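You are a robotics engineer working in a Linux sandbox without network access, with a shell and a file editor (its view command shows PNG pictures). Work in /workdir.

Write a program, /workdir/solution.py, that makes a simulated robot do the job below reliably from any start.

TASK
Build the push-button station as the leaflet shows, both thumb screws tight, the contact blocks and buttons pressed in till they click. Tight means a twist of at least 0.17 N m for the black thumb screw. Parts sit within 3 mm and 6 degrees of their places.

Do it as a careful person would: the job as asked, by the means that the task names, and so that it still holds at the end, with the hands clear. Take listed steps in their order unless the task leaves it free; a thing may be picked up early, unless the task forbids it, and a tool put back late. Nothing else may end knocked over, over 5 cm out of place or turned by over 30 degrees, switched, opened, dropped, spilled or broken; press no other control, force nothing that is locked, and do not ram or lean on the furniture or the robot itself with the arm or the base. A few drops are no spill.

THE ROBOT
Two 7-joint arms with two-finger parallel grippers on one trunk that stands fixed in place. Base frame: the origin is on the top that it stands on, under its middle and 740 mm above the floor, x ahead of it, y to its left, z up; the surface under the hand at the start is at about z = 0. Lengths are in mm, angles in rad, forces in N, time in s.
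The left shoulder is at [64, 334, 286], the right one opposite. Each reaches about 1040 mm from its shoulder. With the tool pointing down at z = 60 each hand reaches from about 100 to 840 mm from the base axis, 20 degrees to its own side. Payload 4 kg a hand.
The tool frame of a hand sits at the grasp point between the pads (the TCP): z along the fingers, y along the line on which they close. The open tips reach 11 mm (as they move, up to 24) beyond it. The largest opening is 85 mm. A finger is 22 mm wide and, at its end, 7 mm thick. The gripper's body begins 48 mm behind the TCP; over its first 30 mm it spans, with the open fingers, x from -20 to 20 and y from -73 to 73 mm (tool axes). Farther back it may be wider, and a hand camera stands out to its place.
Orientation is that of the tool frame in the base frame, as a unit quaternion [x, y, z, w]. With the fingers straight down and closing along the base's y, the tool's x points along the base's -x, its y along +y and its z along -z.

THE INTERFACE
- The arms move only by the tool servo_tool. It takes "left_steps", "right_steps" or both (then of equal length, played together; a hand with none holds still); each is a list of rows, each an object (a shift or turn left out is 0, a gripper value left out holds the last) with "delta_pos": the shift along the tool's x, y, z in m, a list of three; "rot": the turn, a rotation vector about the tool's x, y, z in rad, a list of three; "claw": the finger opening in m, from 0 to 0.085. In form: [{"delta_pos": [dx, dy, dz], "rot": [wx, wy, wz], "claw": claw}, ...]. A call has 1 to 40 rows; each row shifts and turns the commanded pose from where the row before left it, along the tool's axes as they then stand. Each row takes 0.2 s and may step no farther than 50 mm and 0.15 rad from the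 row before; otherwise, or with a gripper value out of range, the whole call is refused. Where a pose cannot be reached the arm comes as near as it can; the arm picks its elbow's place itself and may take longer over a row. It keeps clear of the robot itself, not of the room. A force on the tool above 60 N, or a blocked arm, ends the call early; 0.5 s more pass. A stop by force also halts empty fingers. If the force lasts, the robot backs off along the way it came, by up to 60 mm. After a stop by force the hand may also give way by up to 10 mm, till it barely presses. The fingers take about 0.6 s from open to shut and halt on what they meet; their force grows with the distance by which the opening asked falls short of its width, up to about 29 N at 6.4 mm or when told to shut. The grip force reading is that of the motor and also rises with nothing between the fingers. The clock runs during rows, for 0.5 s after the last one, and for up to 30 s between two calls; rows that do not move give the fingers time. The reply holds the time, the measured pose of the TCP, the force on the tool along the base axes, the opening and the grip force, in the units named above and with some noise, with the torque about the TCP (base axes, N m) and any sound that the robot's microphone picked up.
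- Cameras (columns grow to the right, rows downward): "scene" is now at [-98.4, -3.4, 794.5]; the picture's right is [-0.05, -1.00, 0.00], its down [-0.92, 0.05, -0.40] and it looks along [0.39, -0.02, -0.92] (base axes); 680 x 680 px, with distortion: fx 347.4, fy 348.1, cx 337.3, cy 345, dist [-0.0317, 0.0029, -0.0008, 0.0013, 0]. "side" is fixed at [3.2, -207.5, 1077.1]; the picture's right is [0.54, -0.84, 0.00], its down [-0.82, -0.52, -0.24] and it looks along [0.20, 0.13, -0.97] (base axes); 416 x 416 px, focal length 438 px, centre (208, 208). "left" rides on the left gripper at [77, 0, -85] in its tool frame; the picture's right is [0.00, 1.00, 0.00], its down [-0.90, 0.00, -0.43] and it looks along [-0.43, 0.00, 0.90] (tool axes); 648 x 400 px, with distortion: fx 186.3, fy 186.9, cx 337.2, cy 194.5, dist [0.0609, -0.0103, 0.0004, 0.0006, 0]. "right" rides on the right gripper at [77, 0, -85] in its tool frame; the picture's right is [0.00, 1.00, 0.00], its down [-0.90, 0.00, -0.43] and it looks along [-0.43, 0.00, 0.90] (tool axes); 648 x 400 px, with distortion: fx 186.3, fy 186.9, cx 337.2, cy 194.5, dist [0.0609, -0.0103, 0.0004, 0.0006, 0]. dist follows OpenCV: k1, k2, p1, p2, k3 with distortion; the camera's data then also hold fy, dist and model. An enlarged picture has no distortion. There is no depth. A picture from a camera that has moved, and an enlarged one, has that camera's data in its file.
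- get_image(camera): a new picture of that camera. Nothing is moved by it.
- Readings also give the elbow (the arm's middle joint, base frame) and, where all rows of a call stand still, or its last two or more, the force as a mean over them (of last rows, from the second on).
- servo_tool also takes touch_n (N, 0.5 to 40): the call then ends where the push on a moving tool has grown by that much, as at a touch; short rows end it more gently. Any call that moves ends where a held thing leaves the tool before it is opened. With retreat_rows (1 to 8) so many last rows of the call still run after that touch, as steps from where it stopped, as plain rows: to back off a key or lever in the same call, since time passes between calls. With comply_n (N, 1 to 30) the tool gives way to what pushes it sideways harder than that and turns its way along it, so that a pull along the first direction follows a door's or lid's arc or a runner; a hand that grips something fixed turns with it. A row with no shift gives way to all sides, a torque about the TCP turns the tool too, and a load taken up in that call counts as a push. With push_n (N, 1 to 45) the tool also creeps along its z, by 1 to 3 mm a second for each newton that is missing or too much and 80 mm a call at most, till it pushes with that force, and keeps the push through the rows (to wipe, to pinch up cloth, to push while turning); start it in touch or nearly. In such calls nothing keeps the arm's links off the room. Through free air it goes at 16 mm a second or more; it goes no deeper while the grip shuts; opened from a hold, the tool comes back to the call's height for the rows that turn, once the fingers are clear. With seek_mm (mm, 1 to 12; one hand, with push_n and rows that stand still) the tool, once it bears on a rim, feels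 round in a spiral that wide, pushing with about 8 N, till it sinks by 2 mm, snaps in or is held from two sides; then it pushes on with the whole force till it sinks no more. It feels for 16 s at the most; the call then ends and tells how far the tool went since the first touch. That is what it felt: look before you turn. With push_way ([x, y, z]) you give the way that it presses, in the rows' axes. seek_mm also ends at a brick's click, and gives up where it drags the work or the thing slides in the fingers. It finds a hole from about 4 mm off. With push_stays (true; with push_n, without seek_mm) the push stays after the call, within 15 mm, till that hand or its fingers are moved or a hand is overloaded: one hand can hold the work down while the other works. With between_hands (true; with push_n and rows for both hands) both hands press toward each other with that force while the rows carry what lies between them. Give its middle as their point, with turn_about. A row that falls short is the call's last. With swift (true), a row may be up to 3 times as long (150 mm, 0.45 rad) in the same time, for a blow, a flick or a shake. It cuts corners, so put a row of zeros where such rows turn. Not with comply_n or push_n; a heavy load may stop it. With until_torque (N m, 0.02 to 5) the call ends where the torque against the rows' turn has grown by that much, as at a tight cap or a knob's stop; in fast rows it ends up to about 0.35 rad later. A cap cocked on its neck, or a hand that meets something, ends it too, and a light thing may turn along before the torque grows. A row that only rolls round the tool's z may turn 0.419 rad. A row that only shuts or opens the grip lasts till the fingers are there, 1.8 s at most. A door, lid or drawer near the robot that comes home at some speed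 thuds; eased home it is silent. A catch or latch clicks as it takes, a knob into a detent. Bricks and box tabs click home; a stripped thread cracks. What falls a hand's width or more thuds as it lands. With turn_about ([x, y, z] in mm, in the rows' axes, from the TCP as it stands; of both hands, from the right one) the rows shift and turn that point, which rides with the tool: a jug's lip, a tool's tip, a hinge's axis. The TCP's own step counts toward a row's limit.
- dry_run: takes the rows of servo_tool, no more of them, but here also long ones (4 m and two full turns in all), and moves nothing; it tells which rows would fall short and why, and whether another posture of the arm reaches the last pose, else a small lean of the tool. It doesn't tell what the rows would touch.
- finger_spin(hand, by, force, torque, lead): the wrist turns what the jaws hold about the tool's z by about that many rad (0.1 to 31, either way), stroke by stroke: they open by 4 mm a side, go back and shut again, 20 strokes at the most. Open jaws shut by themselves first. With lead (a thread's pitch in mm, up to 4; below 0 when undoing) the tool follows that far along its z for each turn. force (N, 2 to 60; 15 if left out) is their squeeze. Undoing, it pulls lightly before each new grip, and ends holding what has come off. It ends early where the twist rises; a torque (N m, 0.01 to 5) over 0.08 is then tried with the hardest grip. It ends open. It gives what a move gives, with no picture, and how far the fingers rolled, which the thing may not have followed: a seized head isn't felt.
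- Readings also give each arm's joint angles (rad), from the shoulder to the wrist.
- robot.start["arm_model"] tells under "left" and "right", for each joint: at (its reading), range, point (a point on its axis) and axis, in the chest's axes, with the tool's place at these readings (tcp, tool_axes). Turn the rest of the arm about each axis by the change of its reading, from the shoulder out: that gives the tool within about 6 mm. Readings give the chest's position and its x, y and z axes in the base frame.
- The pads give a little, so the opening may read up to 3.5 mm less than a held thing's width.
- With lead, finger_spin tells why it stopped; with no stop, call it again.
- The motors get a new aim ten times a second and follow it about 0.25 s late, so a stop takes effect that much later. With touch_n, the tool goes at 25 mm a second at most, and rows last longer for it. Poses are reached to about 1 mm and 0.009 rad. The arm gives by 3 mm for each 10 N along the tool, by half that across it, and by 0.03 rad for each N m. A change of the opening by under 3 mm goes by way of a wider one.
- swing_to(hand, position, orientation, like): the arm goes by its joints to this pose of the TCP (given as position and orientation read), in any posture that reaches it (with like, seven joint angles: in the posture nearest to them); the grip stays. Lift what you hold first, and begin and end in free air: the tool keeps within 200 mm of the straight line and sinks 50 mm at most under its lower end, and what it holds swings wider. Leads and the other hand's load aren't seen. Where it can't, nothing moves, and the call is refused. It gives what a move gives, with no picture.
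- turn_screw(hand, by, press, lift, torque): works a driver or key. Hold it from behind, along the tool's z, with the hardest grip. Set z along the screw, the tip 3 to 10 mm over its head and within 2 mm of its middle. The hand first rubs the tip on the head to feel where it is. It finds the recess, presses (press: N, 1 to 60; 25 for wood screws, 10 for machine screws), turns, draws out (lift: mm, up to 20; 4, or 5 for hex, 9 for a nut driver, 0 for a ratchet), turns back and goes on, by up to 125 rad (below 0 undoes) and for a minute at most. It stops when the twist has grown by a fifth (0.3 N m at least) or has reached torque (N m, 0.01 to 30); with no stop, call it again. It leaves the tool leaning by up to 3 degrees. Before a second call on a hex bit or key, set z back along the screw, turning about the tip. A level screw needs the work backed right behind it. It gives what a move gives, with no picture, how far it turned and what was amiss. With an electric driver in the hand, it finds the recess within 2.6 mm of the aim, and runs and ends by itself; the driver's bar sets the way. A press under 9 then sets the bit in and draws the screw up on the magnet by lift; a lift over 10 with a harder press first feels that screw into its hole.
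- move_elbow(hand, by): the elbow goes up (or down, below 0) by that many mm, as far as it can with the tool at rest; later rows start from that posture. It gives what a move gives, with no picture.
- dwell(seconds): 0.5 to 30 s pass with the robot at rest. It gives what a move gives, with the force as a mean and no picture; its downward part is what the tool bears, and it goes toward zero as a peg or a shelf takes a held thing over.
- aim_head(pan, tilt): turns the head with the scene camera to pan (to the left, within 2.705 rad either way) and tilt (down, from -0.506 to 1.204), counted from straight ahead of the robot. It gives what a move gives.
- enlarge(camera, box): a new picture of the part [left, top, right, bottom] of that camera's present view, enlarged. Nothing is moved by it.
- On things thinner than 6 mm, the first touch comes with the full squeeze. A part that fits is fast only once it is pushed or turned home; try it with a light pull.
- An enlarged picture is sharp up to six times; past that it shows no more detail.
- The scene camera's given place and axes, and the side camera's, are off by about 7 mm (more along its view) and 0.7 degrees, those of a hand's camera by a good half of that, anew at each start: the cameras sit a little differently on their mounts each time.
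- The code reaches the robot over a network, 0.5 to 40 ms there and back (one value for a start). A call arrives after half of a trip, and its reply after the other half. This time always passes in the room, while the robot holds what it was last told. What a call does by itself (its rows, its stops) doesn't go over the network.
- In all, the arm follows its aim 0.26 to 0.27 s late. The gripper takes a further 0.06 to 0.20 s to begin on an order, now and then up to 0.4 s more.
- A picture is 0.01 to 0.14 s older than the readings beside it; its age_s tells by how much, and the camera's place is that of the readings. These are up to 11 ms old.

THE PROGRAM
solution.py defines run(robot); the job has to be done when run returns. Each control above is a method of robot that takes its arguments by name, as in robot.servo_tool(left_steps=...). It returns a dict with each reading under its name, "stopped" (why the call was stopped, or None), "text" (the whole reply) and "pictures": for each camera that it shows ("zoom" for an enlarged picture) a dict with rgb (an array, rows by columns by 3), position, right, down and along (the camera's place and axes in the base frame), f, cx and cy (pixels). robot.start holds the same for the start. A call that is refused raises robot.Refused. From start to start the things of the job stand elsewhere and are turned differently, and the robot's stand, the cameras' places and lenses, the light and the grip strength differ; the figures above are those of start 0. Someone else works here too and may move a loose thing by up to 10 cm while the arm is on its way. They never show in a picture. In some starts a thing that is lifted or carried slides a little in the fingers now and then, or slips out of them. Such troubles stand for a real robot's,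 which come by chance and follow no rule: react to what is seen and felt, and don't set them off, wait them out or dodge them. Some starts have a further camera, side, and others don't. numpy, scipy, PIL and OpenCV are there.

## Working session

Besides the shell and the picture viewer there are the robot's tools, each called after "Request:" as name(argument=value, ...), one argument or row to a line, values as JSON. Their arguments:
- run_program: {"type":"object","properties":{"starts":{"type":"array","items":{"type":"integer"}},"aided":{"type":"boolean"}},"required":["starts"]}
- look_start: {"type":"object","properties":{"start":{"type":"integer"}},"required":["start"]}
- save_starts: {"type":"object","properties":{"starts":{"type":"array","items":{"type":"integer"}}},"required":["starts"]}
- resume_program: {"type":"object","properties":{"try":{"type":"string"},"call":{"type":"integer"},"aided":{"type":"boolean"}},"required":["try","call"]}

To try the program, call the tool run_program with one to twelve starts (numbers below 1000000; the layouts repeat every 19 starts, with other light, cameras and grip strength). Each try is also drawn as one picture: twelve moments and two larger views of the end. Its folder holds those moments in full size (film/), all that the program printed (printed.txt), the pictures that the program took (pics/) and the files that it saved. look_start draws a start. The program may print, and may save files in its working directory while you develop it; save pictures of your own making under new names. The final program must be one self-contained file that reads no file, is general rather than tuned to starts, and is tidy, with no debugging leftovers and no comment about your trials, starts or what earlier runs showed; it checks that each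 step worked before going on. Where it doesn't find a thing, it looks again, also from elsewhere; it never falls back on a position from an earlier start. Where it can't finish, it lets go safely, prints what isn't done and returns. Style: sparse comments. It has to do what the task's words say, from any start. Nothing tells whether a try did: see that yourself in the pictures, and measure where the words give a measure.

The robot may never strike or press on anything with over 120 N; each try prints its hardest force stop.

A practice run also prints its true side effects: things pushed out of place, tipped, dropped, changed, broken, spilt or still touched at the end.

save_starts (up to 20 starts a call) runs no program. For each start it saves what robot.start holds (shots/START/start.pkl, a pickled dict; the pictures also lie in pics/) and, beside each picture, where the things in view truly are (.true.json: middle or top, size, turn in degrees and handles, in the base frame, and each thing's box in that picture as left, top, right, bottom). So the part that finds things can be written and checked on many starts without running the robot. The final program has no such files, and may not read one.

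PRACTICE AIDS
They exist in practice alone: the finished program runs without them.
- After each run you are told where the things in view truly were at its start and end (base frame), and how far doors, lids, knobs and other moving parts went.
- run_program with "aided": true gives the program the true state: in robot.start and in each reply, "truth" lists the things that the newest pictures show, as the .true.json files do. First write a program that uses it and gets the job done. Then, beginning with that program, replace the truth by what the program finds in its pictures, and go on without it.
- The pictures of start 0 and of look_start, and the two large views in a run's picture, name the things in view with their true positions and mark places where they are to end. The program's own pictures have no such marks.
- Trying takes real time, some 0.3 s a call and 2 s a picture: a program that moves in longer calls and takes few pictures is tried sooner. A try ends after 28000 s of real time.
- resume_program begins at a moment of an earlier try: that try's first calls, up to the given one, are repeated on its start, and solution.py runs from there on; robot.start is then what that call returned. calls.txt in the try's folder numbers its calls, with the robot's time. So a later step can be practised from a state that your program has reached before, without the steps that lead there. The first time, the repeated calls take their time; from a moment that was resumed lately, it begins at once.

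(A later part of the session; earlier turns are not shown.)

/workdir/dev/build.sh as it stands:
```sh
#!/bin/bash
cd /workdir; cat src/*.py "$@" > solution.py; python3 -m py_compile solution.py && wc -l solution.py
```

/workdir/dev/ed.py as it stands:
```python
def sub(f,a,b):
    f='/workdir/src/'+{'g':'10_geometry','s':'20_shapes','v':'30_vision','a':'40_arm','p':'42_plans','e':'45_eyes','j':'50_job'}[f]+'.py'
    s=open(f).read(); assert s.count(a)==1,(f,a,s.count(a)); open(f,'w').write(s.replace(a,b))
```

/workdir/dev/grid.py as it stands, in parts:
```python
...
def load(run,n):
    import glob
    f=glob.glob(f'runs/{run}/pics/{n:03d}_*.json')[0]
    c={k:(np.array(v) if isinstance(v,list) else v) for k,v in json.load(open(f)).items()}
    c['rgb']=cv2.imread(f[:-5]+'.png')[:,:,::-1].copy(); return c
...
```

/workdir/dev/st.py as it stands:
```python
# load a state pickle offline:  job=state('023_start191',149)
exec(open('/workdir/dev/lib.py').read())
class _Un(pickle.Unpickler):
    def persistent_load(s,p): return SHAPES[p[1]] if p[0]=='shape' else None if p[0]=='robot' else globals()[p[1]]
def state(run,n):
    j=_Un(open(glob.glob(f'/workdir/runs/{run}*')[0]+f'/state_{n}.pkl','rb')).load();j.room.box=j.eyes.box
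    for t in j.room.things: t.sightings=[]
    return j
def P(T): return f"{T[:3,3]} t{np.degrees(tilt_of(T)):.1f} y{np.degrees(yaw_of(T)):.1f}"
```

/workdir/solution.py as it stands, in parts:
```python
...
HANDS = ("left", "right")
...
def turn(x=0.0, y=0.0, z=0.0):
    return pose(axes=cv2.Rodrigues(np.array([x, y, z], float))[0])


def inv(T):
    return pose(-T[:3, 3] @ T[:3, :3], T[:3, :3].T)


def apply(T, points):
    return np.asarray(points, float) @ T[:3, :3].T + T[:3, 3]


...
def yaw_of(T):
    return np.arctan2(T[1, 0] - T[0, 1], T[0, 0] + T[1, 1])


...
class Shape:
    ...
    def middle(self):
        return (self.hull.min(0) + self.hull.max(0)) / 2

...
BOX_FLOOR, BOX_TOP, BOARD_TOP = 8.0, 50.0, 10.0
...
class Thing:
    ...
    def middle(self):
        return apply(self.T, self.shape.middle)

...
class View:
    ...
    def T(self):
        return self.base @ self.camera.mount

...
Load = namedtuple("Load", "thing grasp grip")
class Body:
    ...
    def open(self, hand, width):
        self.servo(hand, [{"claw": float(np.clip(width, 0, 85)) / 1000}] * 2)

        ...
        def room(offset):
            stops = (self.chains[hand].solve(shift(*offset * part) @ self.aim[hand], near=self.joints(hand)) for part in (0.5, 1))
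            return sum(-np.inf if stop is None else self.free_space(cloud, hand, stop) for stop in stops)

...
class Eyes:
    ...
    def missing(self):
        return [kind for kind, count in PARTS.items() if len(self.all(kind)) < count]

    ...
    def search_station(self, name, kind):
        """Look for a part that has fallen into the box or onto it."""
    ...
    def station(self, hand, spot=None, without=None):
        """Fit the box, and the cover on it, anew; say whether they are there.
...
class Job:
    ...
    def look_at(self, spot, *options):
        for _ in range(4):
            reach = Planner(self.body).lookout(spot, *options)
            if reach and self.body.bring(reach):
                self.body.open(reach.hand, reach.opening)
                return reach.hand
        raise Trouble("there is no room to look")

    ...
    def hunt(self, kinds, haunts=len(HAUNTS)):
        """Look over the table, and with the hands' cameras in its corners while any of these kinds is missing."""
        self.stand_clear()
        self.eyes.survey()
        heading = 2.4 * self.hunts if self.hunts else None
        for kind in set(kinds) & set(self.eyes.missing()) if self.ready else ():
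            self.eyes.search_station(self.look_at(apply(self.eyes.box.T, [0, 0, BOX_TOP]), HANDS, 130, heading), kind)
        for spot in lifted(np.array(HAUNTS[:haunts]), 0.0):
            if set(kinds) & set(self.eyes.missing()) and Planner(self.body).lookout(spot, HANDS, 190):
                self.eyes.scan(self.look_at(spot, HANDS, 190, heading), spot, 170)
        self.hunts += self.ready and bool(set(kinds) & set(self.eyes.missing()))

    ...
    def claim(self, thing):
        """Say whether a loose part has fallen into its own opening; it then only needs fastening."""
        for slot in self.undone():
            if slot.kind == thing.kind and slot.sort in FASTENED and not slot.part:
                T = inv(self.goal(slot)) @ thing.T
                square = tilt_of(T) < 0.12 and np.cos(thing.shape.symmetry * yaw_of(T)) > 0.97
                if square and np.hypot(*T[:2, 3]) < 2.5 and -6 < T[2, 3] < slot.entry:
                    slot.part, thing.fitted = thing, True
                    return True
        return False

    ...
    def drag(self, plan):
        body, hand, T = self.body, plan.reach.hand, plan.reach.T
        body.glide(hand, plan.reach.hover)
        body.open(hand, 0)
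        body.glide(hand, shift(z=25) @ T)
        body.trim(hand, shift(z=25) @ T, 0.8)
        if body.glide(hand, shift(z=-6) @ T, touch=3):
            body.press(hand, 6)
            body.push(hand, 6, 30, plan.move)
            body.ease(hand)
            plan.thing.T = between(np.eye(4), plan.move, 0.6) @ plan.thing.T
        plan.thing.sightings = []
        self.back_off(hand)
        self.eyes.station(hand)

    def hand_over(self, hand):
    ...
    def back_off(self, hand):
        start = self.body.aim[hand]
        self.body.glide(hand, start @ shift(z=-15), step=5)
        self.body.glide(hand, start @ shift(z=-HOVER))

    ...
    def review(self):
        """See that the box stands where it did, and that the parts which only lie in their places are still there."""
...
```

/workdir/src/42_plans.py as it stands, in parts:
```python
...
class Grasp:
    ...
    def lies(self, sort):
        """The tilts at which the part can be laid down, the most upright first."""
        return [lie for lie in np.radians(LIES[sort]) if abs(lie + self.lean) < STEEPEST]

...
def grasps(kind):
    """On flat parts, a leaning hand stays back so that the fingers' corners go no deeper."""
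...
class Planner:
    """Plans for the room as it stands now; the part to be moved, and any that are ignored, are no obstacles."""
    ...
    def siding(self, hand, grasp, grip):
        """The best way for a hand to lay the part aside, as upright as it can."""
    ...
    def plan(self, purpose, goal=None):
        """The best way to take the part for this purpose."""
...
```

```bash
cd /workdir && sed -n '/def vacant/,/def exchange/p;/def siding/,/^$/p' src/42_plans.py | head -90; sed -n '/^def plan_for/,$p' src/42_plans.py
```

```text
    def siding(self, hand, grasp, grip):
        """The best way for a hand to lay the part aside, as upright as it can."""
        shape = self.thing.shape
        for demerit, attitude in grasp.rests(self.thing.sort):
            rest = attitude @ shift(*-shape.middle)
            rest[2, 3] -= apply(rest, shape.corners)[:, 2].min()
            places = (shift(*spot) @ turn(z=heading) @ rest for spot in self.spots for heading in np.arange(8) * np.pi / 4)
            reaches = (self.remembered(self.reach, T @ inv(grip), hand, grasp.width, True) for T in places if self.margin(T) > 15)
            best = good_enough(islice(filter(None, reaches), 10))
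            if best:
                return best._replace(cost=best.cost + demerit)

    def vacant(self, reach, grasp, grip):
        """Whether the place at which a part was to be laid aside is still free."""
        return self.clearance(reach.T, grasp.width, True) and self.margin(reach.T @ grip) > 8

    def takers(self, grasp, grip):
        """Grasps from the part's top that keep clear of the hand which holds it, the best first."""
        giver, options = apply(inv(grip), hand_points(round(grasp.width + 8))), []
        for taker in grasps(self.thing.kind):
            if abs(taker.lean) < 0.3 and taker.fits:
                boxes = hand_boxes(round(taker.width + 12))
                gap = min(box_distances(boxes, apply(inv(taker.T @ shift(z=z)), giver).T).min() for z in (0, -20))
                if gap > 5:
                    options.append((taker.demerit + 3 * abs(taker.lean) + cramped(gap, 20) / 2, taker))
        return sorted(options, key=lambda option: option[0])[:6]

    def exchange(self, hand, grasp, grip):
def plan_for(body, parts, goal):
    """Take one of the parts to the goal, if there is one; else turn it, clear a neighbour away or pull it free."""
    plan = None
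    if goal is not None:
        plan = cheapest(Planner(body, part).plan("fit", goal) for part in parts)
        plan = plan or cheapest(Planner(body, part).plan("pass") for part in parts if part.sort in ("cover", "plate") or part.T[2, 2] < -0.7)
    if not plan or plan.cost > 3 and plan.purpose == "fit":
        aside = cheapest(Planner(body, part).plan("aside") for part in parts if not (plan and part.shifted))
        plan = cheapest([plan, aside and aside._replace(cost=aside.cost + 2.2)])
    if plan:
        return plan
    for part in parts:
        neighbours = [thing for thing in body.room.things if thing.loose and thing is not part
                      and np.linalg.norm(thing.middle - part.middle) < thing.shape.radius + part.shape.radius + 70]
        for neighbour in sorted(neighbours, key=lambda thing: np.linalg.norm(thing.middle - part.middle)):
            plan = Planner(body, part, [neighbour]).plan("aside") and Planner(body, neighbour).plan("aside")
            if plan:
                return plan
    return cheapest(Planner(body, part).rough() for part in parts) or cheapest(Planner(body, part).drag() for part in parts)
```

```bash
cd /workdir && python3 dev/vw.py 037_start305 127r 171r -s 0.8 -c 2; awk '$1>=90 && $1<=200' runs/037_start305/log.txt | grep -E "==|PLAN|TROUBLE" | cut -c1-150 | head -30
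```

```text
  97    160 TROUBLE let go on purpose [85.2, 28.7]
  97    160 == recover
 101    164 == hunt 
 106    168 == review
 109    177 == begin left green block try 3
 109    177 == examine 
 117    193 PLAN green block left cost 0.6/0.0 by [11.9 -1.8  0. ] 0 slant 0 drag at [242.4 -22.1  28.2] 5.4s
 121    202 PLAN green block left cost 0.4/0.0 by [11.9 -1.8  0. ] 0 slant 0 drag at [242.3 -22.1  28.3] 4.4s
 122    202 == drag 
 132    227 == end left green block part False done False real 284 cpu 55 peak 319 MB
 132    227 == begin left green block try 4
 132    227 == examine 
 140    252 PLAN green block left cost 0.6/0.0 by [11.9 -1.8  0. ] 0 slant 0 drag at [242.3 -22.9  28.3] 5.1s
 144    260 PLAN green block left cost 0.4/0.0 by [11.9 -1.8  0. ] 0 slant 0 drag at [242.3 -22.9  28.4] 5.7s
 145    260 == drag 
 155    286 == end left green block part False done False real 350 cpu 71 peak 319 MB
 155    286 == begin left green block try 5
 155    286 == examine 
 163    311 PLAN green block left cost 3.2/0.2 w21.9+9 lean -22 slant 16 aside at [246.1 -23.9  30.4] 1.9s
 167    318 PLAN green block left cost 2.7/0.2 w21.9+9 lean -22 slant 17 aside at [246.2 -24.   30.4] 1.4s
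 168    318 == take 
 179    332 == lay_aside 
 192    354 == end left green block part False done False real 421 cpu 80 peak 319 MB
 192    354 == begin left green block try 6
 192    354 PLAN green block left cost 1.3/0.0 w21.9+22 lean 0 slant 0 fit at [550.3 401.   16.7] 0.9s
 197    365 PLAN green block left cost 0.7/0.0 w21.9+22 lean 0 slant 0 fit at [550.2 400.7  16.7] 1.1s
 198    365 == take 
```

View /workdir/dev/out.png

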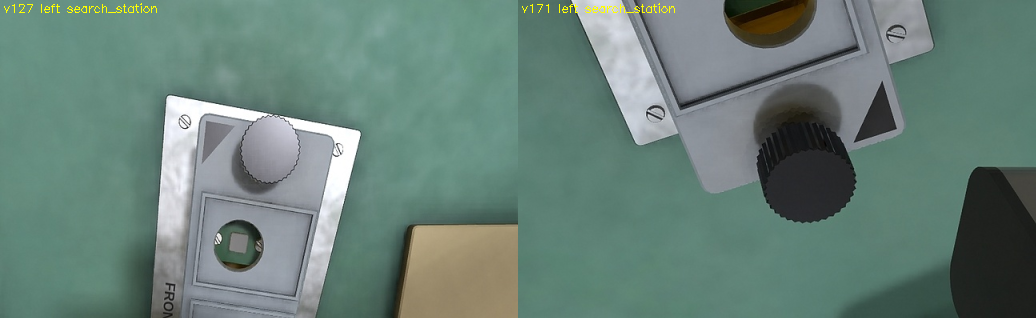

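```bash
cd /workdir && sed -n 1,75p src/42_plans.py; sed -n '/    def plan(/,/^$/p;/    def margin(/,/^$/p;/    def spots(/,/^$/p' src/42_plans.py
```

```text
# ---------------------------------------------------------------- planning

# Where parts are pinched: middle, turn of the closing line, width, how far the tips pass the middle, demerit.
BEZEL = [((0, 0, 25.6), 0, 30, 3.5, 0), ((0, 0, 25.6), 0, 30, -1, 0.3), ((0, 0, 11), 0, 22, 6, 0.3), ((0, 0, 11), 0, 22, 2.5, 0.6)]
PINCHES = {
    "block": [((0, 0, 22), 90, 21.9, 5, 0), ((0, 0, 22), 90, 21.9, 1.5, 0.5), ((0, 0, 18), 0, 33.9, 5, 0.3),
              ((0, 0, 18), 0, 33.9, 1, 0.6)],
    "cover": [((x, 0, 8), 0, 57.8, 2.8, abs(x) / 40) for x in (0, -22, 22, -44, 44, -64, 64, -82, 82)],
    "screw": [((0, 0, 26), 0, 22.5, 5, 0), ((0, 0, 26), 0, 22.5, 2.5, 0.5), ((0, 0, 7), 0, 4.6, 5, 1), ((0, 0, 4), 0, 4.6, 2, 1.5)],
    "plate": [*(((x, 17.5, 7.5), 0, 11.8, 1.5, abs(x) / 20) for x in (0, -9, 9)),
              ((0, 14, 6), 90, 35.8, 3, 0.8), ((0, 3, 4), 90, 35.8, 1.5, 1.2), ((0, -9, 4), 90, 35.8, 1.5, 1.5),
              ((0, -13, 2.5), 90, 35.8, 1, 1.6), ((0, 0, 3), 0, 46.8, 1.5, 1.6)],
    "button": BEZEL, "red button": [((0, 0, 41), 0, 34.8, 6, 0), *BEZEL]}
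# How far a hand may lean while it puts a part in its place, and the tilts at which it may lay a part aside.
LEANS = {"block": 16, "cover": 16, "screw": 61, "plate": 16, "button": 46}
LIES = {"block": (0, 90, -90, 180, -180), "cover": (0, 180, -180), "screw": (66, -66, 90, -90, 180, -180), "plate": (0, 180, -180),
        "button": (0, 82, -82, 180, -180)}
STEEPEST = np.radians(66)
HOVER = 80.0

# A hand's way to the pose T: the pose from which it closes in, the posture there, and the opening.
Reach = namedtuple("Reach", "cost hand T hover joints opening")
# What follows the grasp, its purpose, is "fit", "pass" (to the other hand) or "aside". A "drag" has a move instead of a grasp.
Plan = namedtuple("Plan", "cost thing grasp reach purpose move", defaults=[None])
Exchange = namedtuple("Exchange", "cost giver taker grasp")


def cheapest(options):
    return min((option for option in options if option), key=lambda option: option.cost, default=None)


def lean_of(T):
    return np.pi - tilt_of(T)


def spins(shape):
    count = shape.symmetry or 24
    return [turn(z=2 * np.pi * i / count) for i in range(count)]


class Grasp:
    """A hand's pose T in a part's frame: from above, turned by yaw and leaning about its closing line."""

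    def __init__(self, shape, yaw, lean, middle, width, depth, demerit):
        self.shape, self.yaw, self.lean, self.width, self.demerit = shape, yaw, lean, width, demerit
        self.T = shift(*middle) @ turn(z=yaw) @ turn(y=lean) @ DOWN @ shift(z=depth - tip_length(width))
        self.least = width - 4

    @cached_property
    def fits(self):
        return box_distances(hand_boxes(round(self.width + 2)), apply(inv(self.T), self.shape.hull).T).min() > 0.3

    def lies(self, sort):
        """The tilts at which the part can be laid down, the most upright first."""
        return [lie for lie in np.radians(LIES[sort]) if abs(lie + self.lean) < STEEPEST]

    def rests(self, sort):
        return [(4 * (abs(lie) - abs(self.lies(sort)[0])), turn(y=lie) @ turn(z=-self.yaw)) for lie in self.lies(sort)]


class RoughGrasp:
    """A pinch from above across whatever a part shows. It may turn as the fingers shut."""

    def __init__(self, thing, yaw, aside=0.0, height=0.0, lean=0.0):
        frame = shift(*thing.middle + [0, 0, height]) @ turn(z=yaw) @ turn(y=lean) @ shift(aside)
        x, y, z = apply(inv(frame) @ thing.T, thing.shape.hull).T
        span = y[(np.abs(x) < 13) & (z > -2)]
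        self.width, self.least = np.ptp(span), 0.45 * np.ptp(span)
        self.T = inv(thing.T) @ frame @ shift(0, (span.min() + span.max()) / 2, tip_length(self.width)) @ DOWN
        self.demerit = (height + 4) / 6 + abs(aside) / 8 + self.width / 20 + 3 * lean
        self.attitude = turn(z=-yaw) @ pose(axes=thing.T[:3, :3])

    def rests(self, sort):
        return [(0, self.attitude)]

    def margin(self, T):
        """How much free table or board would surround the part at T."""
        points = apply(T, self.thing.shape.hull[::5])
        return self.skylines[BOARD_TOP if points[:, 2].min() > BOARD_TOP / 2 else 0].query(points[:, :2])[0].min()

    def spots(self):
        """Free places on the table and the boards, the best first."""
        grid = lifted(np.array(list(product(range(150, 561, 25), range(-425, 426, 25)))), 0.0)
        radius = min(self.thing.shape.radius, 40)
        for board in (thing for thing in self.room.things if thing.sort == "board"):
            inside = (board.shape.corners[:, :2].max(0) - np.abs(apply(inv(board.T), grid)[:, :2])).min(1)
            grid[inside > 0, 2] = np.where(inside[inside > 0] > radius + 15, BOARD_TOP, np.nan)
        grid = grid[(grid[:, 2] >= 0) & (self.room.on_table(grid) > 100)]
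        free = np.where(grid[:, 2] > 0, *(self.skylines[level].query(grid[:, :2])[0] for level in (BOARD_TOP, 0)))
        merit = np.minimum(free, self.thing.shape.radius + 85) - np.linalg.norm(grid - [320, 0, 0], axis=1) / 12
        merit[(free < radius + 25) | (np.linalg.norm((grid - self.thing.middle)[:, :2], axis=1) < 50)] = -np.inf
        found = []
        while len(found) < 10 and np.isfinite(merit.max()):
            found.append(grid[merit.argmax()])
            merit[np.linalg.norm(grid - found[-1], axis=1) < 70] = -np.inf
        return found

    def plan(self, purpose, goal=None):
        """The best way to take the part for this purpose."""
        def effort(grasp):
            T = self.thing.T @ grasp.T
            if lean_of(T) > STEEPEST or abs(T[2, 1]) > 0.55:
                return np.inf
            if purpose == "fit":
                onward = 2.5 * abs(grasp.lean) + 0.6 * (grasp.lean != 0) if abs(np.degrees(grasp.lean)) < LEANS[self.thing.sort] else np.inf
            elif purpose == "pass":
                onward = 4 + 2.5 * (np.pi - abs(grasp.lean)) if abs(grasp.lean) > 1.5 else np.inf
            else:
                onward = min((4 * abs(lie) + (lie + grasp.lean) ** 2 for lie in grasp.lies(self.thing.sort)), default=np.inf)
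            slant = 1.5 * lean_of(T) ** 2 + abs(T[2, 1]) * (self.thing.shape.symmetry == 0)
            return grasp.demerit + slant + onward
```

```bash
cd /workdir && cat > /tmp/e2.py <<'EOF'
exec(open('/workdir/dev/ed.py').read())
sub('p','''        return [(4 * (abs(lie) - abs(self.lies(sort)[0])), turn(y=lie) @ turn(z=-self.yaw)) for lie in self.lies(sort)]
''','''        """The attitudes in which to lay the part down, each with its demerit. If need be, a screw is stood on its tip."""
        ways = [(4 * (abs(lie) - abs(self.lies(sort)[0])), lie) for lie in self.lies(sort)] + [(8, 0)] * (sort == "screw")
        return [(demerit, turn(y=lie) @ turn(z=-self.yaw)) for demerit, lie in ways]
''')
sub('j','''        plan.thing.sightings = []
        self.back_off(hand)
        self.eyes.station(hand)
''','''        plan.thing.sightings = []
        self.back_off(hand)
        self.review()
''')
sub('j','''        for kind in set(kinds) & set(self.eyes.missing()) if self.ready else ():
            self.eyes.search_station(self.look_at(apply(self.eyes.box.T, [0, 0, BOX_TOP]), HANDS, 130, heading), kind)
''','''        for kind, side in product(kinds, yaw_of(self.eyes.box.T) + 2.4 * self.hunts + np.array([0, np.pi])):
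            if self.ready and kind in self.eyes.missing():
                self.eyes.search_station(self.look_at(apply(self.eyes.box.T, [0, 0, BOX_TOP]), HANDS, 130, side), kind)
''')
sub('j','-6 < T[2, 3] < slot.entry','-8 < T[2, 3] < slot.entry')
EOF
python3 /tmp/e2.py && dev/build.sh && cat > dev/t25.py <<'EOF'
exec(open('/workdir/dev/st.py').read())
j=state('037_start305',569);b=j.body
s=[t for t in j.room.things if t.kind=='screw' and t.middle[2]<30][0]
for g in [g for g in grasps('screw') if g.demerit==0 and abs(g.lean)<.6 and g.yaw==0]:
    s.held=True;b.load['right']=Load(s,g,inv(g.T));t=time.time()
    r=Planner(b,s).siding('right',g,inv(g.T))
    print(round(np.degrees(g.lean)),r and (round(r.cost,1),P(r.T@inv(g.T))),f'{time.time()-t:.1f}s')
EOF
python3 dev/t25.py; sed -n '/    def lookout(/,/^$/p' src/42_plans.py; python3 -m pyflakes solution.py 2>&1 | head; awk '{ if (length($0)>m) m=length($0) } END {print "longest line",m}' solution.py; grep -n "#" solution.py | cut -c1-170; grep -n -E "print|open\(.*['\"]|pickle|truth" solution.py
```

```text
2466 solution.py
-30 (np.float64(0.0), '[389.62 175.    12.14] t66.0 y180.0') 0.2s
-15 (np.float64(0.6), '[564.62 275.     2.14] t66.0 y180.0') 0.2s
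0 (np.float64(8.0), '[325. 125.  10.] t0.0 y0.0') 0.1s
15 (np.float64(1.0), '[339.62 125.    12.14] t66.0 y0.0') 0.1s
30 (np.float64(0.0), '[339.62 125.    12.14] t66.0 y0.0') 0.1s
-7 (np.float64(0.8), '[564.62 350.     2.14] t66.0 y180.0') 0.2s
7 (np.float64(8.0), '[325. 125.  10.] t0.0 y135.0') 0.1s
-22 (np.float64(0.4), '[314.66 135.34  12.14] t66.0 y-45.0') 0.2s
22 (np.float64(0.1), '[264.66 185.34  12.14] t66.0 y135.0') 0.1s
    def lookout(self, spot, hands=HANDS, distance=120.0, heading=None):
        """A pose from which a hand's camera has the spot in sight; with a heading, turned about that way."""
        options = []
        for lean, aside in ((0, (0, 0)), (0, (0, 80)), (0, (0, -80)), (-0.5, (0, 0)), (0.5, (0, 0)), (0, (-90, 0))):
            for yaw in np.arange(12) * np.pi / 6:
                T = shift(*spot) @ turn(z=yaw) @ turn(y=lean) @ DOWN @ shift(*aside, -distance)
                sight = np.linspace(apply(T, [77, 0, -85]), spot + [0, 0, 60], 12)[:-3]
                if min(self.room.hand_room(self.cloud, T, 85)) < 20 or self.cloud.distances(sight, 40).min() < 25:
                    continue
                askew = 0 if heading is None else 1 - np.cos(yaw - heading)
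                for hand in hands:
                    found = not self.room.bars(hand, T) and self.body.posture(self.cloud, hand, [T])
                    options.append(found and Reach(found[0] + 2 * askew, hand, T, T, found[1][0], 85))
            if any(options):
                return cheapest(options)

python3.13: No module named pyflakes
longest line 142
16:# ---------------------------------------------------------------- poses
82:# ---------------------------------------------------------------- shapes
342:# The ways in which each sort of part can lie, the upright one first.
377:# ---------------------------------------------------------------- pictures
605:        # A screw's glossy head can glare: it is then a pale patch with bare ground round it.
774:# ---------------------------------------------------------------- arms
972:# A part in a hand, the grasp that was meant, and the part's pose in the tool frame.
1227:# ---------------------------------------------------------------- planning
1229:# Where parts are pinched: middle, turn of the closing line, width, how far the tips pass the middle, demerit.
1240:# How far a hand may lean while it puts a part in its place, and the tilts at which it may lay a part aside.
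1247:# A hand's way to the pose T: the pose from which it closes in, the posture there, and the opening.
1249:# What follows the grasp, its purpose, is "fit", "pass" (to the other hand) or "aside". A "drag" has a move instead of a grasp.
1580:# ---------------------------------------------------------------- looking
1686:    # The table and what stands on it
1769:    # Loose parts
1874:    # Parts in the hand and in the station
1946:# ---------------------------------------------------------------- the job
1951:# The twist asked for in each go at a screw, in N m: less in the last ones, should the fingers keep slipping.
1954:# Spots from which to look for a part that the head's camera doesn't show: behind the shoulders first.
1995:    # Getting ready
2043:    # Taking and leaving
2128:            # The part may lie lower than it seemed.
2137:        # The shutting fingers centre the part and square it up.
2232:    # Fitting
2367:            # A part that lies all the way in and stays silent under the hardest press has clicked earlier.
2374:    # Putting things right
2428:            print(f"Trouble: {trouble}")
2466:    print("Not done: " + ", ".join(slot.name for slot in job.undone()) if job.undone() else "The station is built.")
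```

Request:
run_program(
  starts=[316,317,318,319,320,321,322,323,324,325,326,327],
)

```text
start 316: the program ran to its end; ended at 1161 s after 651 calls; force stops 0; side effects: none; picture: runs/038_start316/film.png
truly, at the start (base frame, mm): station box middle [335.0, -44.0, 25.0], turned -18.0 degrees; station cover middle [380.0, 226.0, 17.0], turned -84.0 degrees; green legend plate middle [244.0, -305.0, 22.0], turned -89.0 degrees; red legend plate middle [246.0, -373.0, 22.0], turned -89.0 degrees; blue legend plate middle [243.0, -237.0, 22.0], turned -89.0 degrees; green contact block middle [283.0, 257.0, 27.0], turned -8.0 degrees; red contact block middle [176.0, 139.0, 17.0], turned -22.0 degrees; green contact block middle [178.0, 193.0, 17.0], turned 13.0 degrees; black thumb screw middle [248.0, 154.0, 26.0], turned -7.0 degrees; black thumb screw middle [219.0, 346.0, 16.0], turned 123.0 degrees; green push button middle [303.0, -181.0, 17.0], turned -80.0 degrees; red push button middle [311.0, -449.0, 25.0], turned 17.0 degrees; blue push button middle [446.0, -349.0, 17.0], turned 20.0 degrees; button station leaflet middle [597.0, -12.0, 133.0], turned -95.0 degrees; button board middle [298.0, -304.0, 16.0], turned -89.0 degrees; contact board middle [319.0, 200.0, 13.0], turned -90.0 degrees
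truly, at the end (base frame, mm): station box middle [335.0, -44.0, 25.0], turned -18.0 degrees; station cover middle [335.0, -44.0, 53.0], turned -18.0 degrees; green legend plate middle [290.0, -27.0, 63.0], turned -18.0 degrees; red legend plate middle [336.0, -42.0, 63.0], turned -18.0 degrees; blue legend plate middle [382.0, -58.0, 63.0], turned -18.0 degrees; green contact block middle [288.0, -34.0, 25.0], turned -18.0 degrees; red contact block middle [333.0, -49.0, 25.0], turned -18.0 degrees; green contact block middle [379.0, -64.0, 25.0], turned -18.0 degrees; black thumb screw middle [252.0, -17.0, 60.0], turned -52.0 degrees; black thumb screw middle [418.0, -71.0, 60.0], turned 78.0 degrees; green push button middle [288.0, -34.0, 60.0], turned -7.0 degrees; red push button middle [334.0, -49.0, 68.0], turned 14.0 degrees; blue push button middle [379.0, -64.0, 60.0], turned 17.0 degrees
Trouble: the left hand was stopped: stopped in row 1 (left hand): the held thing left the tool; the commanded pose is now the measured one
Trouble: the blue plate has left the fingers
The station is built.

start 317: the program ran to its end; ended at 1093 s after 621 calls; force stops 0; side effects: none; picture: runs/038_start317/film.png
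truly, at the start (base frame, mm): station box middle [258.0, -5.0, 25.0], turned -87.0 degrees; station cover middle [364.0, 320.0, 17.0], turned -68.0 degrees; green legend plate middle [226.0, -253.0, 22.0], turned -87.0 degrees; red legend plate middle [229.0, -321.0, 22.0], turned -87.0 degrees; blue legend plate middle [222.0, -185.0, 22.0], turned -87.0 degrees; green contact block middle [378.0, 159.0, 22.0], turned 60.0 degrees; red contact block middle [220.0, 229.0, 27.0], turned 103.0 degrees; green contact block middle [359.0, 39.0, 17.0], turned -7.0 degrees; black thumb screw middle [150.0, 69.0, 16.0], turned -27.0 degrees; black thumb screw middle [130.0, 162.0, 16.0], turned -90.0 degrees; green push button middle [168.0, -78.0, 17.0], turned 84.0 degrees; red push button middle [217.0, -376.0, 25.0], turned -93.0 degrees; blue push button middle [276.0, -417.0, 17.0], turned 31.0 degrees; button station leaflet middle [519.0, -116.0, 133.0], turned -86.0 degrees; button board middle [279.0, -250.0, 16.0], turned -87.0 degrees
truly, at the end (base frame, mm): station box middle [257.0, -3.0, 25.0], turned -87.0 degrees; station cover middle [257.0, -3.0, 53.0], turned -87.0 degrees; green legend plate middle [256.0, 44.0, 63.0], turned -87.0 degrees; red legend plate middle [258.0, -4.0, 63.0], turned -87.0 degrees; blue legend plate middle [261.0, -52.0, 63.0], turned -87.0 degrees; green contact block middle [255.0, -52.0, 25.0], turned -87.0 degrees; red contact block middle [252.0, -4.0, 25.0], turned 93.0 degrees; green contact block middle [250.0, 44.0, 25.0], turned 93.0 degrees; black thumb screw middle [253.0, 83.0, 60.0], turned -63.0 degrees; black thumb screw middle [261.0, -90.0, 60.0], turned -116.0 degrees; green push button middle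 [250.0, 44.0, 60.0], turned 86.0 degrees; red push button middle [252.0, -4.0, 68.0], turned -91.0 degrees; blue push button middle [254.0, -52.0, 60.0], turned 55.0 degrees
Trouble: the blue button has left the fingers
The station is built.

start 318: the program ran to its end; ended at 1236 s after 639 calls; force stops 0; side effects: none; picture: runs/038_start318/film.png
truly, at the start (base frame, mm): station box middle [243.0, 41.0, 25.0], turned 80.0 degrees; station cover middle [381.0, 206.0, 17.0], turned -95.0 degrees; green legend plate middle [266.0, -210.0, 22.0], turned -90.0 degrees; red legend plate middle [266.0, -278.0, 22.0], turned -90.0 degrees; blue legend plate middle [266.0, -142.0, 22.0], turned -90.0 degrees; green contact block middle [328.0, 471.0, 17.0], turned 123.0 degrees; red contact block middle [399.0, 373.0, 27.0], turned 38.0 degrees; green contact block middle [171.0, 279.0, 17.0], turned -156.0 degrees; black thumb screw middle [201.0, 338.0, 16.0], turned 0.0 degrees; black thumb screw middle [249.0, 342.0, 26.0], turned -173.0 degrees; green push button middle [195.0, -120.0, 17.0], turned 135.0 degrees; red push button middle [245.0, -367.0, 25.0], turned -46.0 degrees; blue push button middle [182.0, -231.0, 17.0], turned 128.0 degrees; contact board middle [329.0, 290.0, 13.0], turned -90.0 degrees; button station leaflet middle [556.0, 96.0, 133.0], turned -93.0 degrees; button board middle [319.0, -210.0, 16.0], turned -90.0 degrees
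truly, at the end (base frame, mm): station box middle [243.0, 41.0, 25.0], turned 79.0 degrees; station cover middle [244.0, 41.0, 53.0], turned 79.0 degrees; green legend plate middle [233.0, -6.0, 63.0], turned 79.0 degrees; red legend plate middle [242.0, 41.0, 63.0], turned 79.0 degrees; blue legend plate middle [251.0, 88.0, 63.0], turned 79.0 degrees; green contact block middle [239.0, -7.0, 25.0], turned -101.0 degrees; red contact block middle [248.0, 40.0, 25.0], turned 79.0 degrees; green contact block middle [257.0, 87.0, 25.0], turned -101.0 degrees; black thumb screw middle [227.0, -45.0, 60.0], turned -33.0 degrees; black thumb screw middle [260.0, 126.0, 60.0], turned 154.0 degrees; green push button middle [239.0, -7.0, 60.0], turned -92.0 degrees; red push button middle [249.0, 40.0, 68.0], turned -42.0 degrees; blue push button middle [258.0, 87.0, 60.0], turned 167.0 degrees
Trouble: the right arm was stopped: stopped (right hand): the held thing left the tool; the commanded pose is now the measured one
The station is built.

start 319: the program ran to its end; ended at 1339 s after 772 calls; force stops 0; side effects: none; picture: runs/038_start319/film.png
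truly, at the start (base frame, mm): station box middle [303.0, 20.0, 25.0], turned 1.0 degrees; station cover middle [409.0, 435.0, 17.0], turned -60.0 degrees; green legend plate middle [271.0, -159.0, 22.0], turned -90.0 degrees; red legend plate middle [271.0, -227.0, 22.0], turned -90.0 degrees; blue legend plate middle [271.0, -91.0, 22.0], turned -90.0 degrees; green contact block middle [404.0, 216.0, 22.0], turned -27.0 degrees; red contact block middle [231.0, 255.0, 27.0], turned 139.0 degrees; green contact block middle [199.0, 199.0, 17.0], turned 146.0 degrees; black thumb screw middle [166.0, 435.0, 9.0], turned 142.0 degrees; black thumb screw middle [214.0, 109.0, 16.0], turned -24.0 degrees; green push button middle [187.0, -100.0, 17.0], turned 29.0 degrees; red push button middle [414.0, -94.0, 35.0], turned -132.0 degrees; blue push button middle [224.0, -297.0, 17.0], turned -72.0 degrees; button station leaflet middle [569.0, 73.0, 133.0], turned -92.0 degrees; button board middle [325.0, -159.0, 16.0], turned -90.0 degrees; contact board middle [319.0, 350.0, 13.0], turned -90.0 degrees
truly, at the end (base frame, mm): station box middle [302.0, 21.0, 25.0], turned 1.0 degrees; station cover middle [302.0, 21.0, 53.0], turned 1.0 degrees; green legend plate middle [255.0, 21.0, 63.0], turned 1.0 degrees; red legend plate middle [302.0, 22.0, 63.0], turned 1.0 degrees; blue legend plate middle [351.0, 23.0, 63.0], turned 1.0 degrees; green contact block middle [254.0, 15.0, 25.0], turned 1.0 degrees; red contact block middle [302.0, 16.0, 25.0], turned -180.0 degrees; green contact block middle [350.0, 17.0, 25.0], turned -179.0 degrees; black thumb screw middle [389.0, 22.0, 60.0], turned 129.0 degrees; black thumb screw middle [215.0, 19.0, 60.0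], turned -65.0 degrees; green push button middle [255.0, 15.0, 60.0], turned -30.0 degrees; red push button middle [302.0, 16.0, 68.0], turned -131.0 degrees; blue push button middle [351.0, 16.0, 60.0], turned -84.0 degrees
Trouble: the green block doesn't lie as it did
Trouble: the left arm was stopped: stopped (left hand): the held thing left the tool; the commanded pose is now the measured one
Trouble: there is no way to take the green plate
Trouble: there is no way to take the green plate
Trouble: the left hand was stopped: stopped in row 3 (left hand): the held thing left the tool; the commanded pose is now the measured one
The station is built.

start 320: the program ran to its end; ended at 1278 s after 695 calls; force stops 0; side effects: none; picture: runs/038_start320/film.png
truly, at the start (base frame, mm): station box middle [233.0, 91.0, 25.0], turned -83.0 degrees; station cover middle [232.0, 502.0, 7.0], turned -2.0 degrees; green legend plate middle [207.0, -184.0, 22.0], turned -88.0 degrees; red legend plate middle [210.0, -252.0, 22.0], turned -88.0 degrees; blue legend plate middle [204.0, -117.0, 22.0], turned -88.0 degrees; green contact block middle [156.0, 300.0, 22.0], turned 90.0 degrees; red contact block middle [340.0, 111.0, 17.0], turned 108.0 degrees; green contact block middle [158.0, 367.0, 23.0], turned 42.0 degrees; black thumb screw middle [306.0, 413.0, 26.0], turned 56.0 degrees; black thumb screw middle [394.0, 300.0, 16.0], turned -120.0 degrees; green push button middle [412.0, -177.0, 17.0], turned -158.0 degrees; red push button middle [403.0, -27.0, 25.0], turned 177.0 degrees; blue push button middle [123.0, 20.0, 17.0], turned -67.0 degrees; button station leaflet middle [560.0, 131.0, 133.0], turned -90.0 degrees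; contact board middle [269.0, 350.0, 13.0], turned -90.0 degrees; button board middle [261.0, -182.0, 16.0], turned -88.0 degrees
truly, at the end (base frame, mm): station box middle [228.0, 90.0, 25.0], turned -84.0 degrees; station cover middle [228.0, 90.0, 53.0], turned -84.0 degrees; green legend plate middle [225.0, 138.0, 63.0], turned -84.0 degrees; red legend plate middle [230.0, 90.0, 63.0], turned -84.0 degrees; blue legend plate middle [234.0, 43.0, 63.0], turned -84.0 degrees; green contact block middle [218.0, 137.0, 25.0], turned 96.0 degrees; red contact block middle [223.0, 90.0, 25.0], turned 96.0 degrees; green contact block middle [227.0, 42.0, 25.0], turned -84.0 degrees; black thumb screw middle [236.0, 4.0, 60.0], turned -119.0 degrees; black thumb screw middle [219.0, 177.0, 60.0], turned -110.0 degrees; green push button middle [218.0, 138.0, 60.0], turned -152.0 degrees; red push button middle [223.0, 90.0, 68.0], turned -178.0 degrees; blue push button middle [228.0, 42.0, 60.0], turned -61.0 degrees
Trouble: the left hand was stopped: stopped in row 3 (left hand): the held thing left the tool; the commanded pose is now the measured one
Trouble: the left hand was stopped: stopped in row 4 (left hand): the held thing left the tool; the commanded pose is now the measured one
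The station is built.

start 321: the program ran to its end; ended at 1099 s after 576 calls; force stops 0; side effects: none; picture: runs/038_start321/film.png
truly, at the start (base frame, mm): station box middle [265.0, -104.0, 25.0], turned 99.0 degrees; station cover middle [371.0, 235.0, 15.0], turned -95.0 degrees; green legend plate middle [225.0, -347.0, 22.0], turned -93.0 degrees; red legend plate middle [222.0, -415.0, 22.0], turned -93.0 degrees; blue legend plate middle [229.0, -280.0, 22.0], turned -93.0 degrees; green contact block middle [217.0, 302.0, 17.0], turned -99.0 degrees; red contact block middle [123.0, -239.0, 17.0], turned -3.0 degrees; green contact block middle [123.0, -169.0, 17.0], turned -91.0 degrees; black thumb screw middle [266.0, 68.0, 26.0], turned 6.0 degrees; black thumb screw middle [386.0, -45.0, 16.0], turned 176.0 degrees; green push button middle [363.0, -513.0, 17.0], turned -151.0 degrees; red push button middle [160.0, -61.0, 25.0], turned -171.0 degrees; blue push button middle [140.0, -455.0, 17.0], turned 57.0 degrees; button station leaflet middle [556.0, -91.0, 133.0], turned -92.0 degrees; button board middle [279.0, -350.0, 16.0], turned -93.0 degrees; contact board middle [269.0, 150.0, 13.0], turned -90.0 degrees
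truly, at the end (base frame, mm): station box middle [265.0, -99.0, 25.0], turned 99.0 degrees; station cover middle [265.0, -98.0, 53.0], turned 99.0 degrees; green legend plate middle [271.0, -146.0, 63.0], turned 99.0 degrees; red legend plate middle [264.0, -98.0, 63.0], turned 99.0 degrees; blue legend plate middle [256.0, -51.0, 63.0], turned 99.0 degrees; green contact block middle [277.0, -145.0, 25.0], turned -81.0 degrees; red contact block middle [270.0, -98.0, 25.0], turned 99.0 degrees; green contact block middle [263.0, -51.0, 25.0], turned -82.0 degrees; black thumb screw middle [252.0, -13.0, 60.0], turned -42.0 degrees; black thumb screw middle [278.0, -185.0, 60.0], turned 128.0 degrees; green push button middle [277.0, -145.0, 60.0], turned -157.0 degrees; red push button middle [270.0, -98.0, 68.0], turned -176.0 degrees; blue push button middle [262.0, -50.0, 60.0], turned 80.0 degrees
The station is built.

start 322: the program ran to its end; ended at 1248 s after 683 calls; force stops 0; side effects: none; picture: runs/038_start322/film.png
truly, at the start (base frame, mm): station box middle [291.0, 27.0, 25.0], turned -25.0 degrees; station cover middle [406.0, 312.0, 17.0], turned 82.0 degrees; green legend plate middle [266.0, -260.0, 22.0], turned -90.0 degrees; red legend plate middle [266.0, -328.0, 22.0], turned -90.0 degrees; blue legend plate middle [266.0, -192.0, 22.0], turned -90.0 degrees; green contact block middle [201.0, 206.0, 17.0], turned -8.0 degrees; red contact block middle [165.0, -104.0, 17.0], turned 76.0 degrees; green contact block middle [210.0, 408.0, 17.0], turned -168.0 degrees; black thumb screw middle [153.0, 207.0, 16.0], turned -174.0 degrees; black thumb screw middle [196.0, 314.0, 16.0], turned -95.0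 degrees; green push button middle [417.0, -393.0, 17.0], turned 157.0 degrees; red push button middle [462.0, -233.0, 15.0], turned -100.0 degrees; blue push button middle [412.0, -171.0, 27.0], turned 82.0 degrees; button station leaflet middle [614.0, 12.0, 133.0], turned -92.0 degrees; contact board middle [343.0, 257.0, 13.0], turned -90.0 degrees; button board middle [319.0, -260.0, 16.0], turned -90.0 degrees
truly, at the end (base frame, mm): station box middle [290.0, 28.0, 25.0], turned -25.0 degrees; station cover middle [290.0, 28.0, 53.0], turned -25.0 degrees; green legend plate middle [247.0, 50.0, 63.0], turned -25.0 degrees; red legend plate middle [291.0, 30.0, 63.0], turned -25.0 degrees; blue legend plate middle [334.0, 9.0, 63.0], turned -25.0 degrees; green contact block middle [244.0, 44.0, 25.0], turned -25.0 degrees; red contact block middle [288.0, 23.0, 25.0], turned 155.0 degrees; green contact block middle [331.0, 3.0, 25.0], turned 155.0 degrees; black thumb screw middle [211.0, 65.0, 60.0], turned 150.0 degrees; black thumb screw middle [369.0, -9.0, 60.0], turned -129.0 degrees; green push button middle [244.0, 44.0, 60.0], turned 162.0 degrees; red push button middle [288.0, 24.0, 68.0], turned -161.0 degrees; blue push button middle [331.0, 3.0, 60.0], turned 8.0 degrees
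Trouble: the left arm was stopped: stopped (left hand): the held thing left the tool; the commanded pose is now the measured one
Trouble: the left arm was stopped: stopped (left hand): the held thing left the tool; the commanded pose is now the measured one
Trouble: the blue button has left the fingers
The station is built.

start 323: the program ran to its end; ended at 1275 s after 729 calls; force stops 0; side effects: none; picture: runs/038_start323/film.png
truly, at the start (base frame, mm): station box middle [361.0, -79.0, 25.0], turned 95.0 degrees; station cover middle [156.0, 236.0, 7.0], turned -95.0 degrees; green legend plate middle [254.0, -321.0, 22.0], turned -89.0 degrees; red legend plate middle [255.0, -389.0, 22.0], turned -89.0 degrees; blue legend plate middle [253.0, -253.0, 22.0], turned -89.0 degrees; green contact block middle [220.0, 126.0, 27.0], turned -166.0 degrees; red contact block middle [197.0, -100.0, 17.0], turned 75.0 degrees; green contact block middle [437.0, 70.0, 17.0], turned -1.0 degrees; black thumb screw middle [222.0, 313.0, 26.0], turned 139.0 degrees; black thumb screw middle [233.0, 75.0, 16.0], turned 99.0 degrees; green push button middle [150.0, -216.0, 17.0], turned -134.0 degrees; red push button middle [400.0, -421.0, 35.0], turned -84.0 degrees; blue push button middle [314.0, -373.0, 27.0], turned -135.0 degrees; button station leaflet middle [584.0, 15.0, 133.0], turned -84.0 degrees; button board middle [307.0, -320.0, 16.0], turned -89.0 degrees; contact board middle [319.0, 200.0, 13.0], turned -90.0 degrees
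truly, at the end (base frame, mm): station box middle [362.0, -79.0, 25.0], turned 95.0 degrees; station cover middle [362.0, -79.0, 53.0], turned 94.0 degrees; green legend plate middle [365.0, -127.0, 63.0], turned 94.0 degrees; red legend plate middle [361.0, -79.0, 63.0], turned 94.0 degrees; blue legend plate middle [357.0, -31.0, 63.0], turned 94.0 degrees; green contact block middle [364.0, -31.0, 25.0], turned 95.0 degrees; red contact block middle [367.0, -79.0, 25.0], turned 95.0 degrees; green contact block middle [371.0, -127.0, 25.0], turned -85.0 degrees; black thumb screw middle [356.0, 8.0, 60.0], turned 92.0 degrees; black thumb screw middle [369.0, -166.0, 60.0], turned 71.0 degrees; green push button middle [371.0, -127.0, 60.0], turned -131.0 degrees; red push button middle [367.0, -79.0, 68.0], turned -84.0 degrees; blue push button middle [364.0, -31.0, 60.0], turned -85.0 degrees
Trouble: the left arm was stopped: stopped (left hand): the held thing left the tool; the commanded pose is now the measured one
Trouble: the left arm was stopped: stopped (left hand): the held thing left the tool; the commanded pose is now the measured one
The station is built.

start 324: the program ran to its end; ended at 1113 s after 600 calls; force stops 0; side effects: none; picture: runs/038_start324/film.png
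truly, at the start (base frame, mm): station box middle [290.0, -27.0, 25.0], turned -9.0 degrees; station cover middle [411.0, 317.0, 14.0], turned 137.0 degrees; green legend plate middle [274.0, -285.0, 22.0], turned -89.0 degrees; red legend plate middle [275.0, -353.0, 22.0], turned -89.0 degrees; blue legend plate middle [273.0, -217.0, 22.0], turned -89.0 degrees; green contact block middle [357.0, 166.0, 27.0], turned -111.0 degrees; red contact block middle [177.0, -171.0, 17.0], turned -79.0 degrees; green contact block middle [345.0, -142.0, 17.0], turned 179.0 degrees; black thumb screw middle [198.0, 339.0, 16.0], turned -90.0 degrees; black thumb screw middle [256.0, 381.0, 16.0], turned -180.0 degrees; green push button middle [422.0, -373.0, 27.0], turned -42.0 degrees; red push button middle [208.0, -372.0, 25.0], turned -22.0 degrees; blue push button middle [344.0, -468.0, 17.0], turned 116.0 degrees; button station leaflet middle [577.0, -52.0, 133.0], turned -85.0 degrees; button board middle [328.0, -284.0, 16.0], turned -89.0 degrees; contact board middle [334.0, 191.0, 13.0], turned -89.0 degrees
truly, at the end (base frame, mm): station box middle [289.0, -27.0, 25.0], turned -8.0 degrees; station cover middle [289.0, -27.0, 53.0], turned -8.0 degrees; green legend plate middle [242.0, -18.0, 63.0], turned -8.0 degrees; red legend plate middle [289.0, -25.0, 63.0], turned -8.0 degrees; blue legend plate middle [337.0, -32.0, 63.0], turned -8.0 degrees; green contact block middle [335.0, -38.0, 25.0], turned 172.0 degrees; red contact block middle [288.0, -32.0, 25.0], turned 172.0 degrees; green contact block middle [240.0, -25.0, 25.0], turned 172.0 degrees; black thumb screw middle [203.0, -14.0, 60.0], turned -127.0 degrees; black thumb screw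 middle [375.0, -39.0, 60.0], turned 140.0 degrees; green push button middle [240.0, -25.0, 60.0], turned -50.0 degrees; red push button middle [288.0, -32.0, 68.0], turned -14.0 degrees; blue push button middle [335.0, -38.0, 60.0], turned 126.0 degrees
The station is built.

start 325: the program ran to its end; ended at 1132 s after 615 calls; force stops 0; side effects: none; picture: runs/038_start325/film.png
truly, at the start (base frame, mm): station box middle [250.0, -20.0, 25.0], turned -26.0 degrees; station cover middle [394.0, 335.0, 17.0], turned -83.0 degrees; green legend plate middle [266.0, -260.0, 22.0], turned -90.0 degrees; red legend plate middle [266.0, -328.0, 22.0], turned -90.0 degrees; blue legend plate middle [266.0, -192.0, 22.0], turned -90.0 degrees; green contact block middle [429.0, 83.0, 17.0], turned 42.0 degrees; red contact block middle [243.0, 315.0, 27.0], turned 68.0 degrees; green contact block middle [165.0, 133.0, 17.0], turned 129.0 degrees; black thumb screw middle [177.0, 359.0, 16.0], turned -29.0 degrees; black thumb screw middle [270.0, 193.0, 26.0], turned 54.0 degrees; green push button middle [416.0, -344.0, 27.0], turned 141.0 degrees; red push button middle [434.0, -103.0, 25.0], turned -16.0 degrees; blue push button middle [207.0, -399.0, 17.0], turned -176.0 degrees; button station leaflet middle [605.0, -119.0, 133.0], turned -87.0 degrees; contact board middle [316.0, 284.0, 13.0], turned -89.0 degrees; button board middle [319.0, -260.0, 16.0], turned -90.0 degrees
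truly, at the end (base frame, mm): station box middle [253.0, -21.0, 25.0], turned -25.0 degrees; station cover middle [253.0, -21.0, 53.0], turned -25.0 degrees; green legend plate middle [210.0, 1.0, 63.0], turned -25.0 degrees; red legend plate middle [254.0, -19.0, 63.0], turned -25.0 degrees; blue legend plate middle [297.0, -40.0, 63.0], turned -25.0 degrees; green contact block middle [207.0, -5.0, 25.0], turned 155.0 degrees; red contact block middle [250.0, -25.0, 25.0], turned 155.0 degrees; green contact block middle [294.0, -46.0, 25.0], turned 155.0 degrees; black thumb screw middle [331.0, -58.0, 60.0], turned -63.0 degrees; black thumb screw middle [174.0, 16.0, 60.0], turned 17.0 degrees; green push button middle [207.0, -5.0, 60.0], turned 145.0 degrees; red push button middle [251.0, -25.0, 68.0], turned -11.0 degrees; blue push button middle [294.0, -46.0, 60.0], turned -126.0 degrees
Trouble: the red block doesn't lie as it did
The station is built.

start 326: the program ran to its end; ended at 1197 s after 671 calls; force stops 0; side effects: none; picture: runs/038_start326/film.png
truly, at the start (base frame, mm): station box middle [236.0, -143.0, 25.0], turned -2.0 degrees; station cover middle [356.0, 187.0, 17.0], turned 76.0 degrees; green legend plate middle [199.0, -381.0, 22.0], turned -86.0 degrees; red legend plate middle [204.0, -448.0, 22.0], turned -86.0 degrees; blue legend plate middle [194.0, -313.0, 22.0], turned -86.0 degrees; green contact block middle [135.0, 295.0, 17.0], turned 172.0 degrees; red contact block middle [117.0, 48.0, 17.0], turned -120.0 degrees; green contact block middle [204.0, 143.0, 27.0], turned 47.0 degrees; black thumb screw middle [217.0, 289.0, 16.0], turned -147.0 degrees; black thumb screw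 middle [263.0, 13.0, 16.0], turned -109.0 degrees; green push button middle [398.0, -343.0, 17.0], turned 103.0 degrees; red push button middle [171.0, -33.0, 25.0], turned 56.0 degrees; blue push button middle [399.0, -122.0, 17.0], turned 145.0 degrees; button station leaflet middle [557.0, -44.0, 133.0], turned -93.0 degrees; button board middle [252.0, -376.0, 16.0], turned -86.0 degrees; contact board middle [269.0, 150.0, 13.0], turned -90.0 degrees
truly, at the end (base frame, mm): station box middle [235.0, -145.0, 25.0], turned -3.0 degrees; station cover middle [235.0, -145.0, 53.0], turned -3.0 degrees; green legend plate middle [188.0, -141.0, 63.0], turned -3.0 degrees; red legend plate middle [235.0, -144.0, 63.0], turned -3.0 degrees; blue legend plate middle [284.0, -146.0, 63.0], turned -3.0 degrees; green contact block middle [283.0, -152.0, 25.0], turned -3.0 degrees; red contact block middle [235.0, -150.0, 25.0], turned -3.0 degrees; green contact block middle [187.0, -148.0, 25.0], turned -3.0 degrees; black thumb screw middle [322.0, -149.0, 60.0], turned 172.0 degrees; black thumb screw middle [149.0, -141.0, 60.0], turned -154.0 degrees; green push button middle [187.0, -148.0, 60.0], turned 161.0 degrees; red push button middle [235.0, -151.0, 68.0], turned 53.0 degrees; blue push button middle [283.0, -153.0, 60.0], turned 142.0 degrees
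Trouble: the green block doesn't lie as it did
The station is built.

start 327: the program ran to its end; ended at 1093 s after 596 calls; force stops 0; side effects: none; picture: runs/038_start327/film.png
truly, at the start (base frame, mm): station box middle [304.0, -60.0, 25.0], turned -90.0 degrees; station cover middle [406.0, 142.0, 16.0], turned -94.0 degrees; green legend plate middle [260.0, -307.0, 22.0], turned -90.0 degrees; red legend plate middle [260.0, -375.0, 22.0], turned -90.0 degrees; blue legend plate middle [260.0, -239.0, 22.0], turned -90.0 degrees; green contact block middle [368.0, 303.0, 27.0], turned 164.0 degrees; red contact block middle [338.0, 150.0, 27.0], turned -45.0 degrees; green contact block middle [266.0, 352.0, 17.0], turned 154.0 degrees; black thumb screw middle [313.0, 346.0, 16.0], turned 70.0 degrees; black thumb screw middle [249.0, 269.0, 26.0], turned -174.0 degrees; green push button middle [332.0, -348.0, 27.0], turned 71.0 degrees; red push button middle [294.0, -448.0, 25.0], turned 85.0 degrees; blue push button middle [192.0, -91.0, 17.0], turned 134.0 degrees; button station leaflet middle [587.0, -48.0, 133.0], turned -87.0 degrees; contact board middle [319.0, 200.0, 13.0], turned -90.0 degrees; button board middle [314.0, -308.0, 16.0], turned -90.0 degrees
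truly, at the end (base frame, mm): station box middle [304.0, -61.0, 25.0], turned -90.0 degrees; station cover middle [304.0, -61.0, 53.0], turned -90.0 degrees; green legend plate middle [306.0, -13.0, 63.0], turned -90.0 degrees; red legend plate middle [305.0, -61.0, 63.0], turned -90.0 degrees; blue legend plate middle [305.0, -109.0, 63.0], turned -91.0 degrees; green contact block middle [299.0, -13.0, 25.0], turned 89.0 degrees; red contact block middle [299.0, -61.0, 25.0], turned -90.0 degrees; green contact block middle [298.0, -109.0, 25.0], turned 89.0 degrees; black thumb screw middle [303.0, -148.0, 60.0], turned 27.0 degrees; black thumb screw middle [305.0, 26.0, 60.0], turned 145.0 degrees; green push button middle [299.0, -13.0, 60.0], turned 70.0 degrees; red push button middle [299.0, -61.0, 68.0], turned 86.0 degrees; blue push button middle [298.0, -109.0, 60.0], turned 148.0 degrees
Trouble: the green block doesn't lie as it did
The station is built.
```

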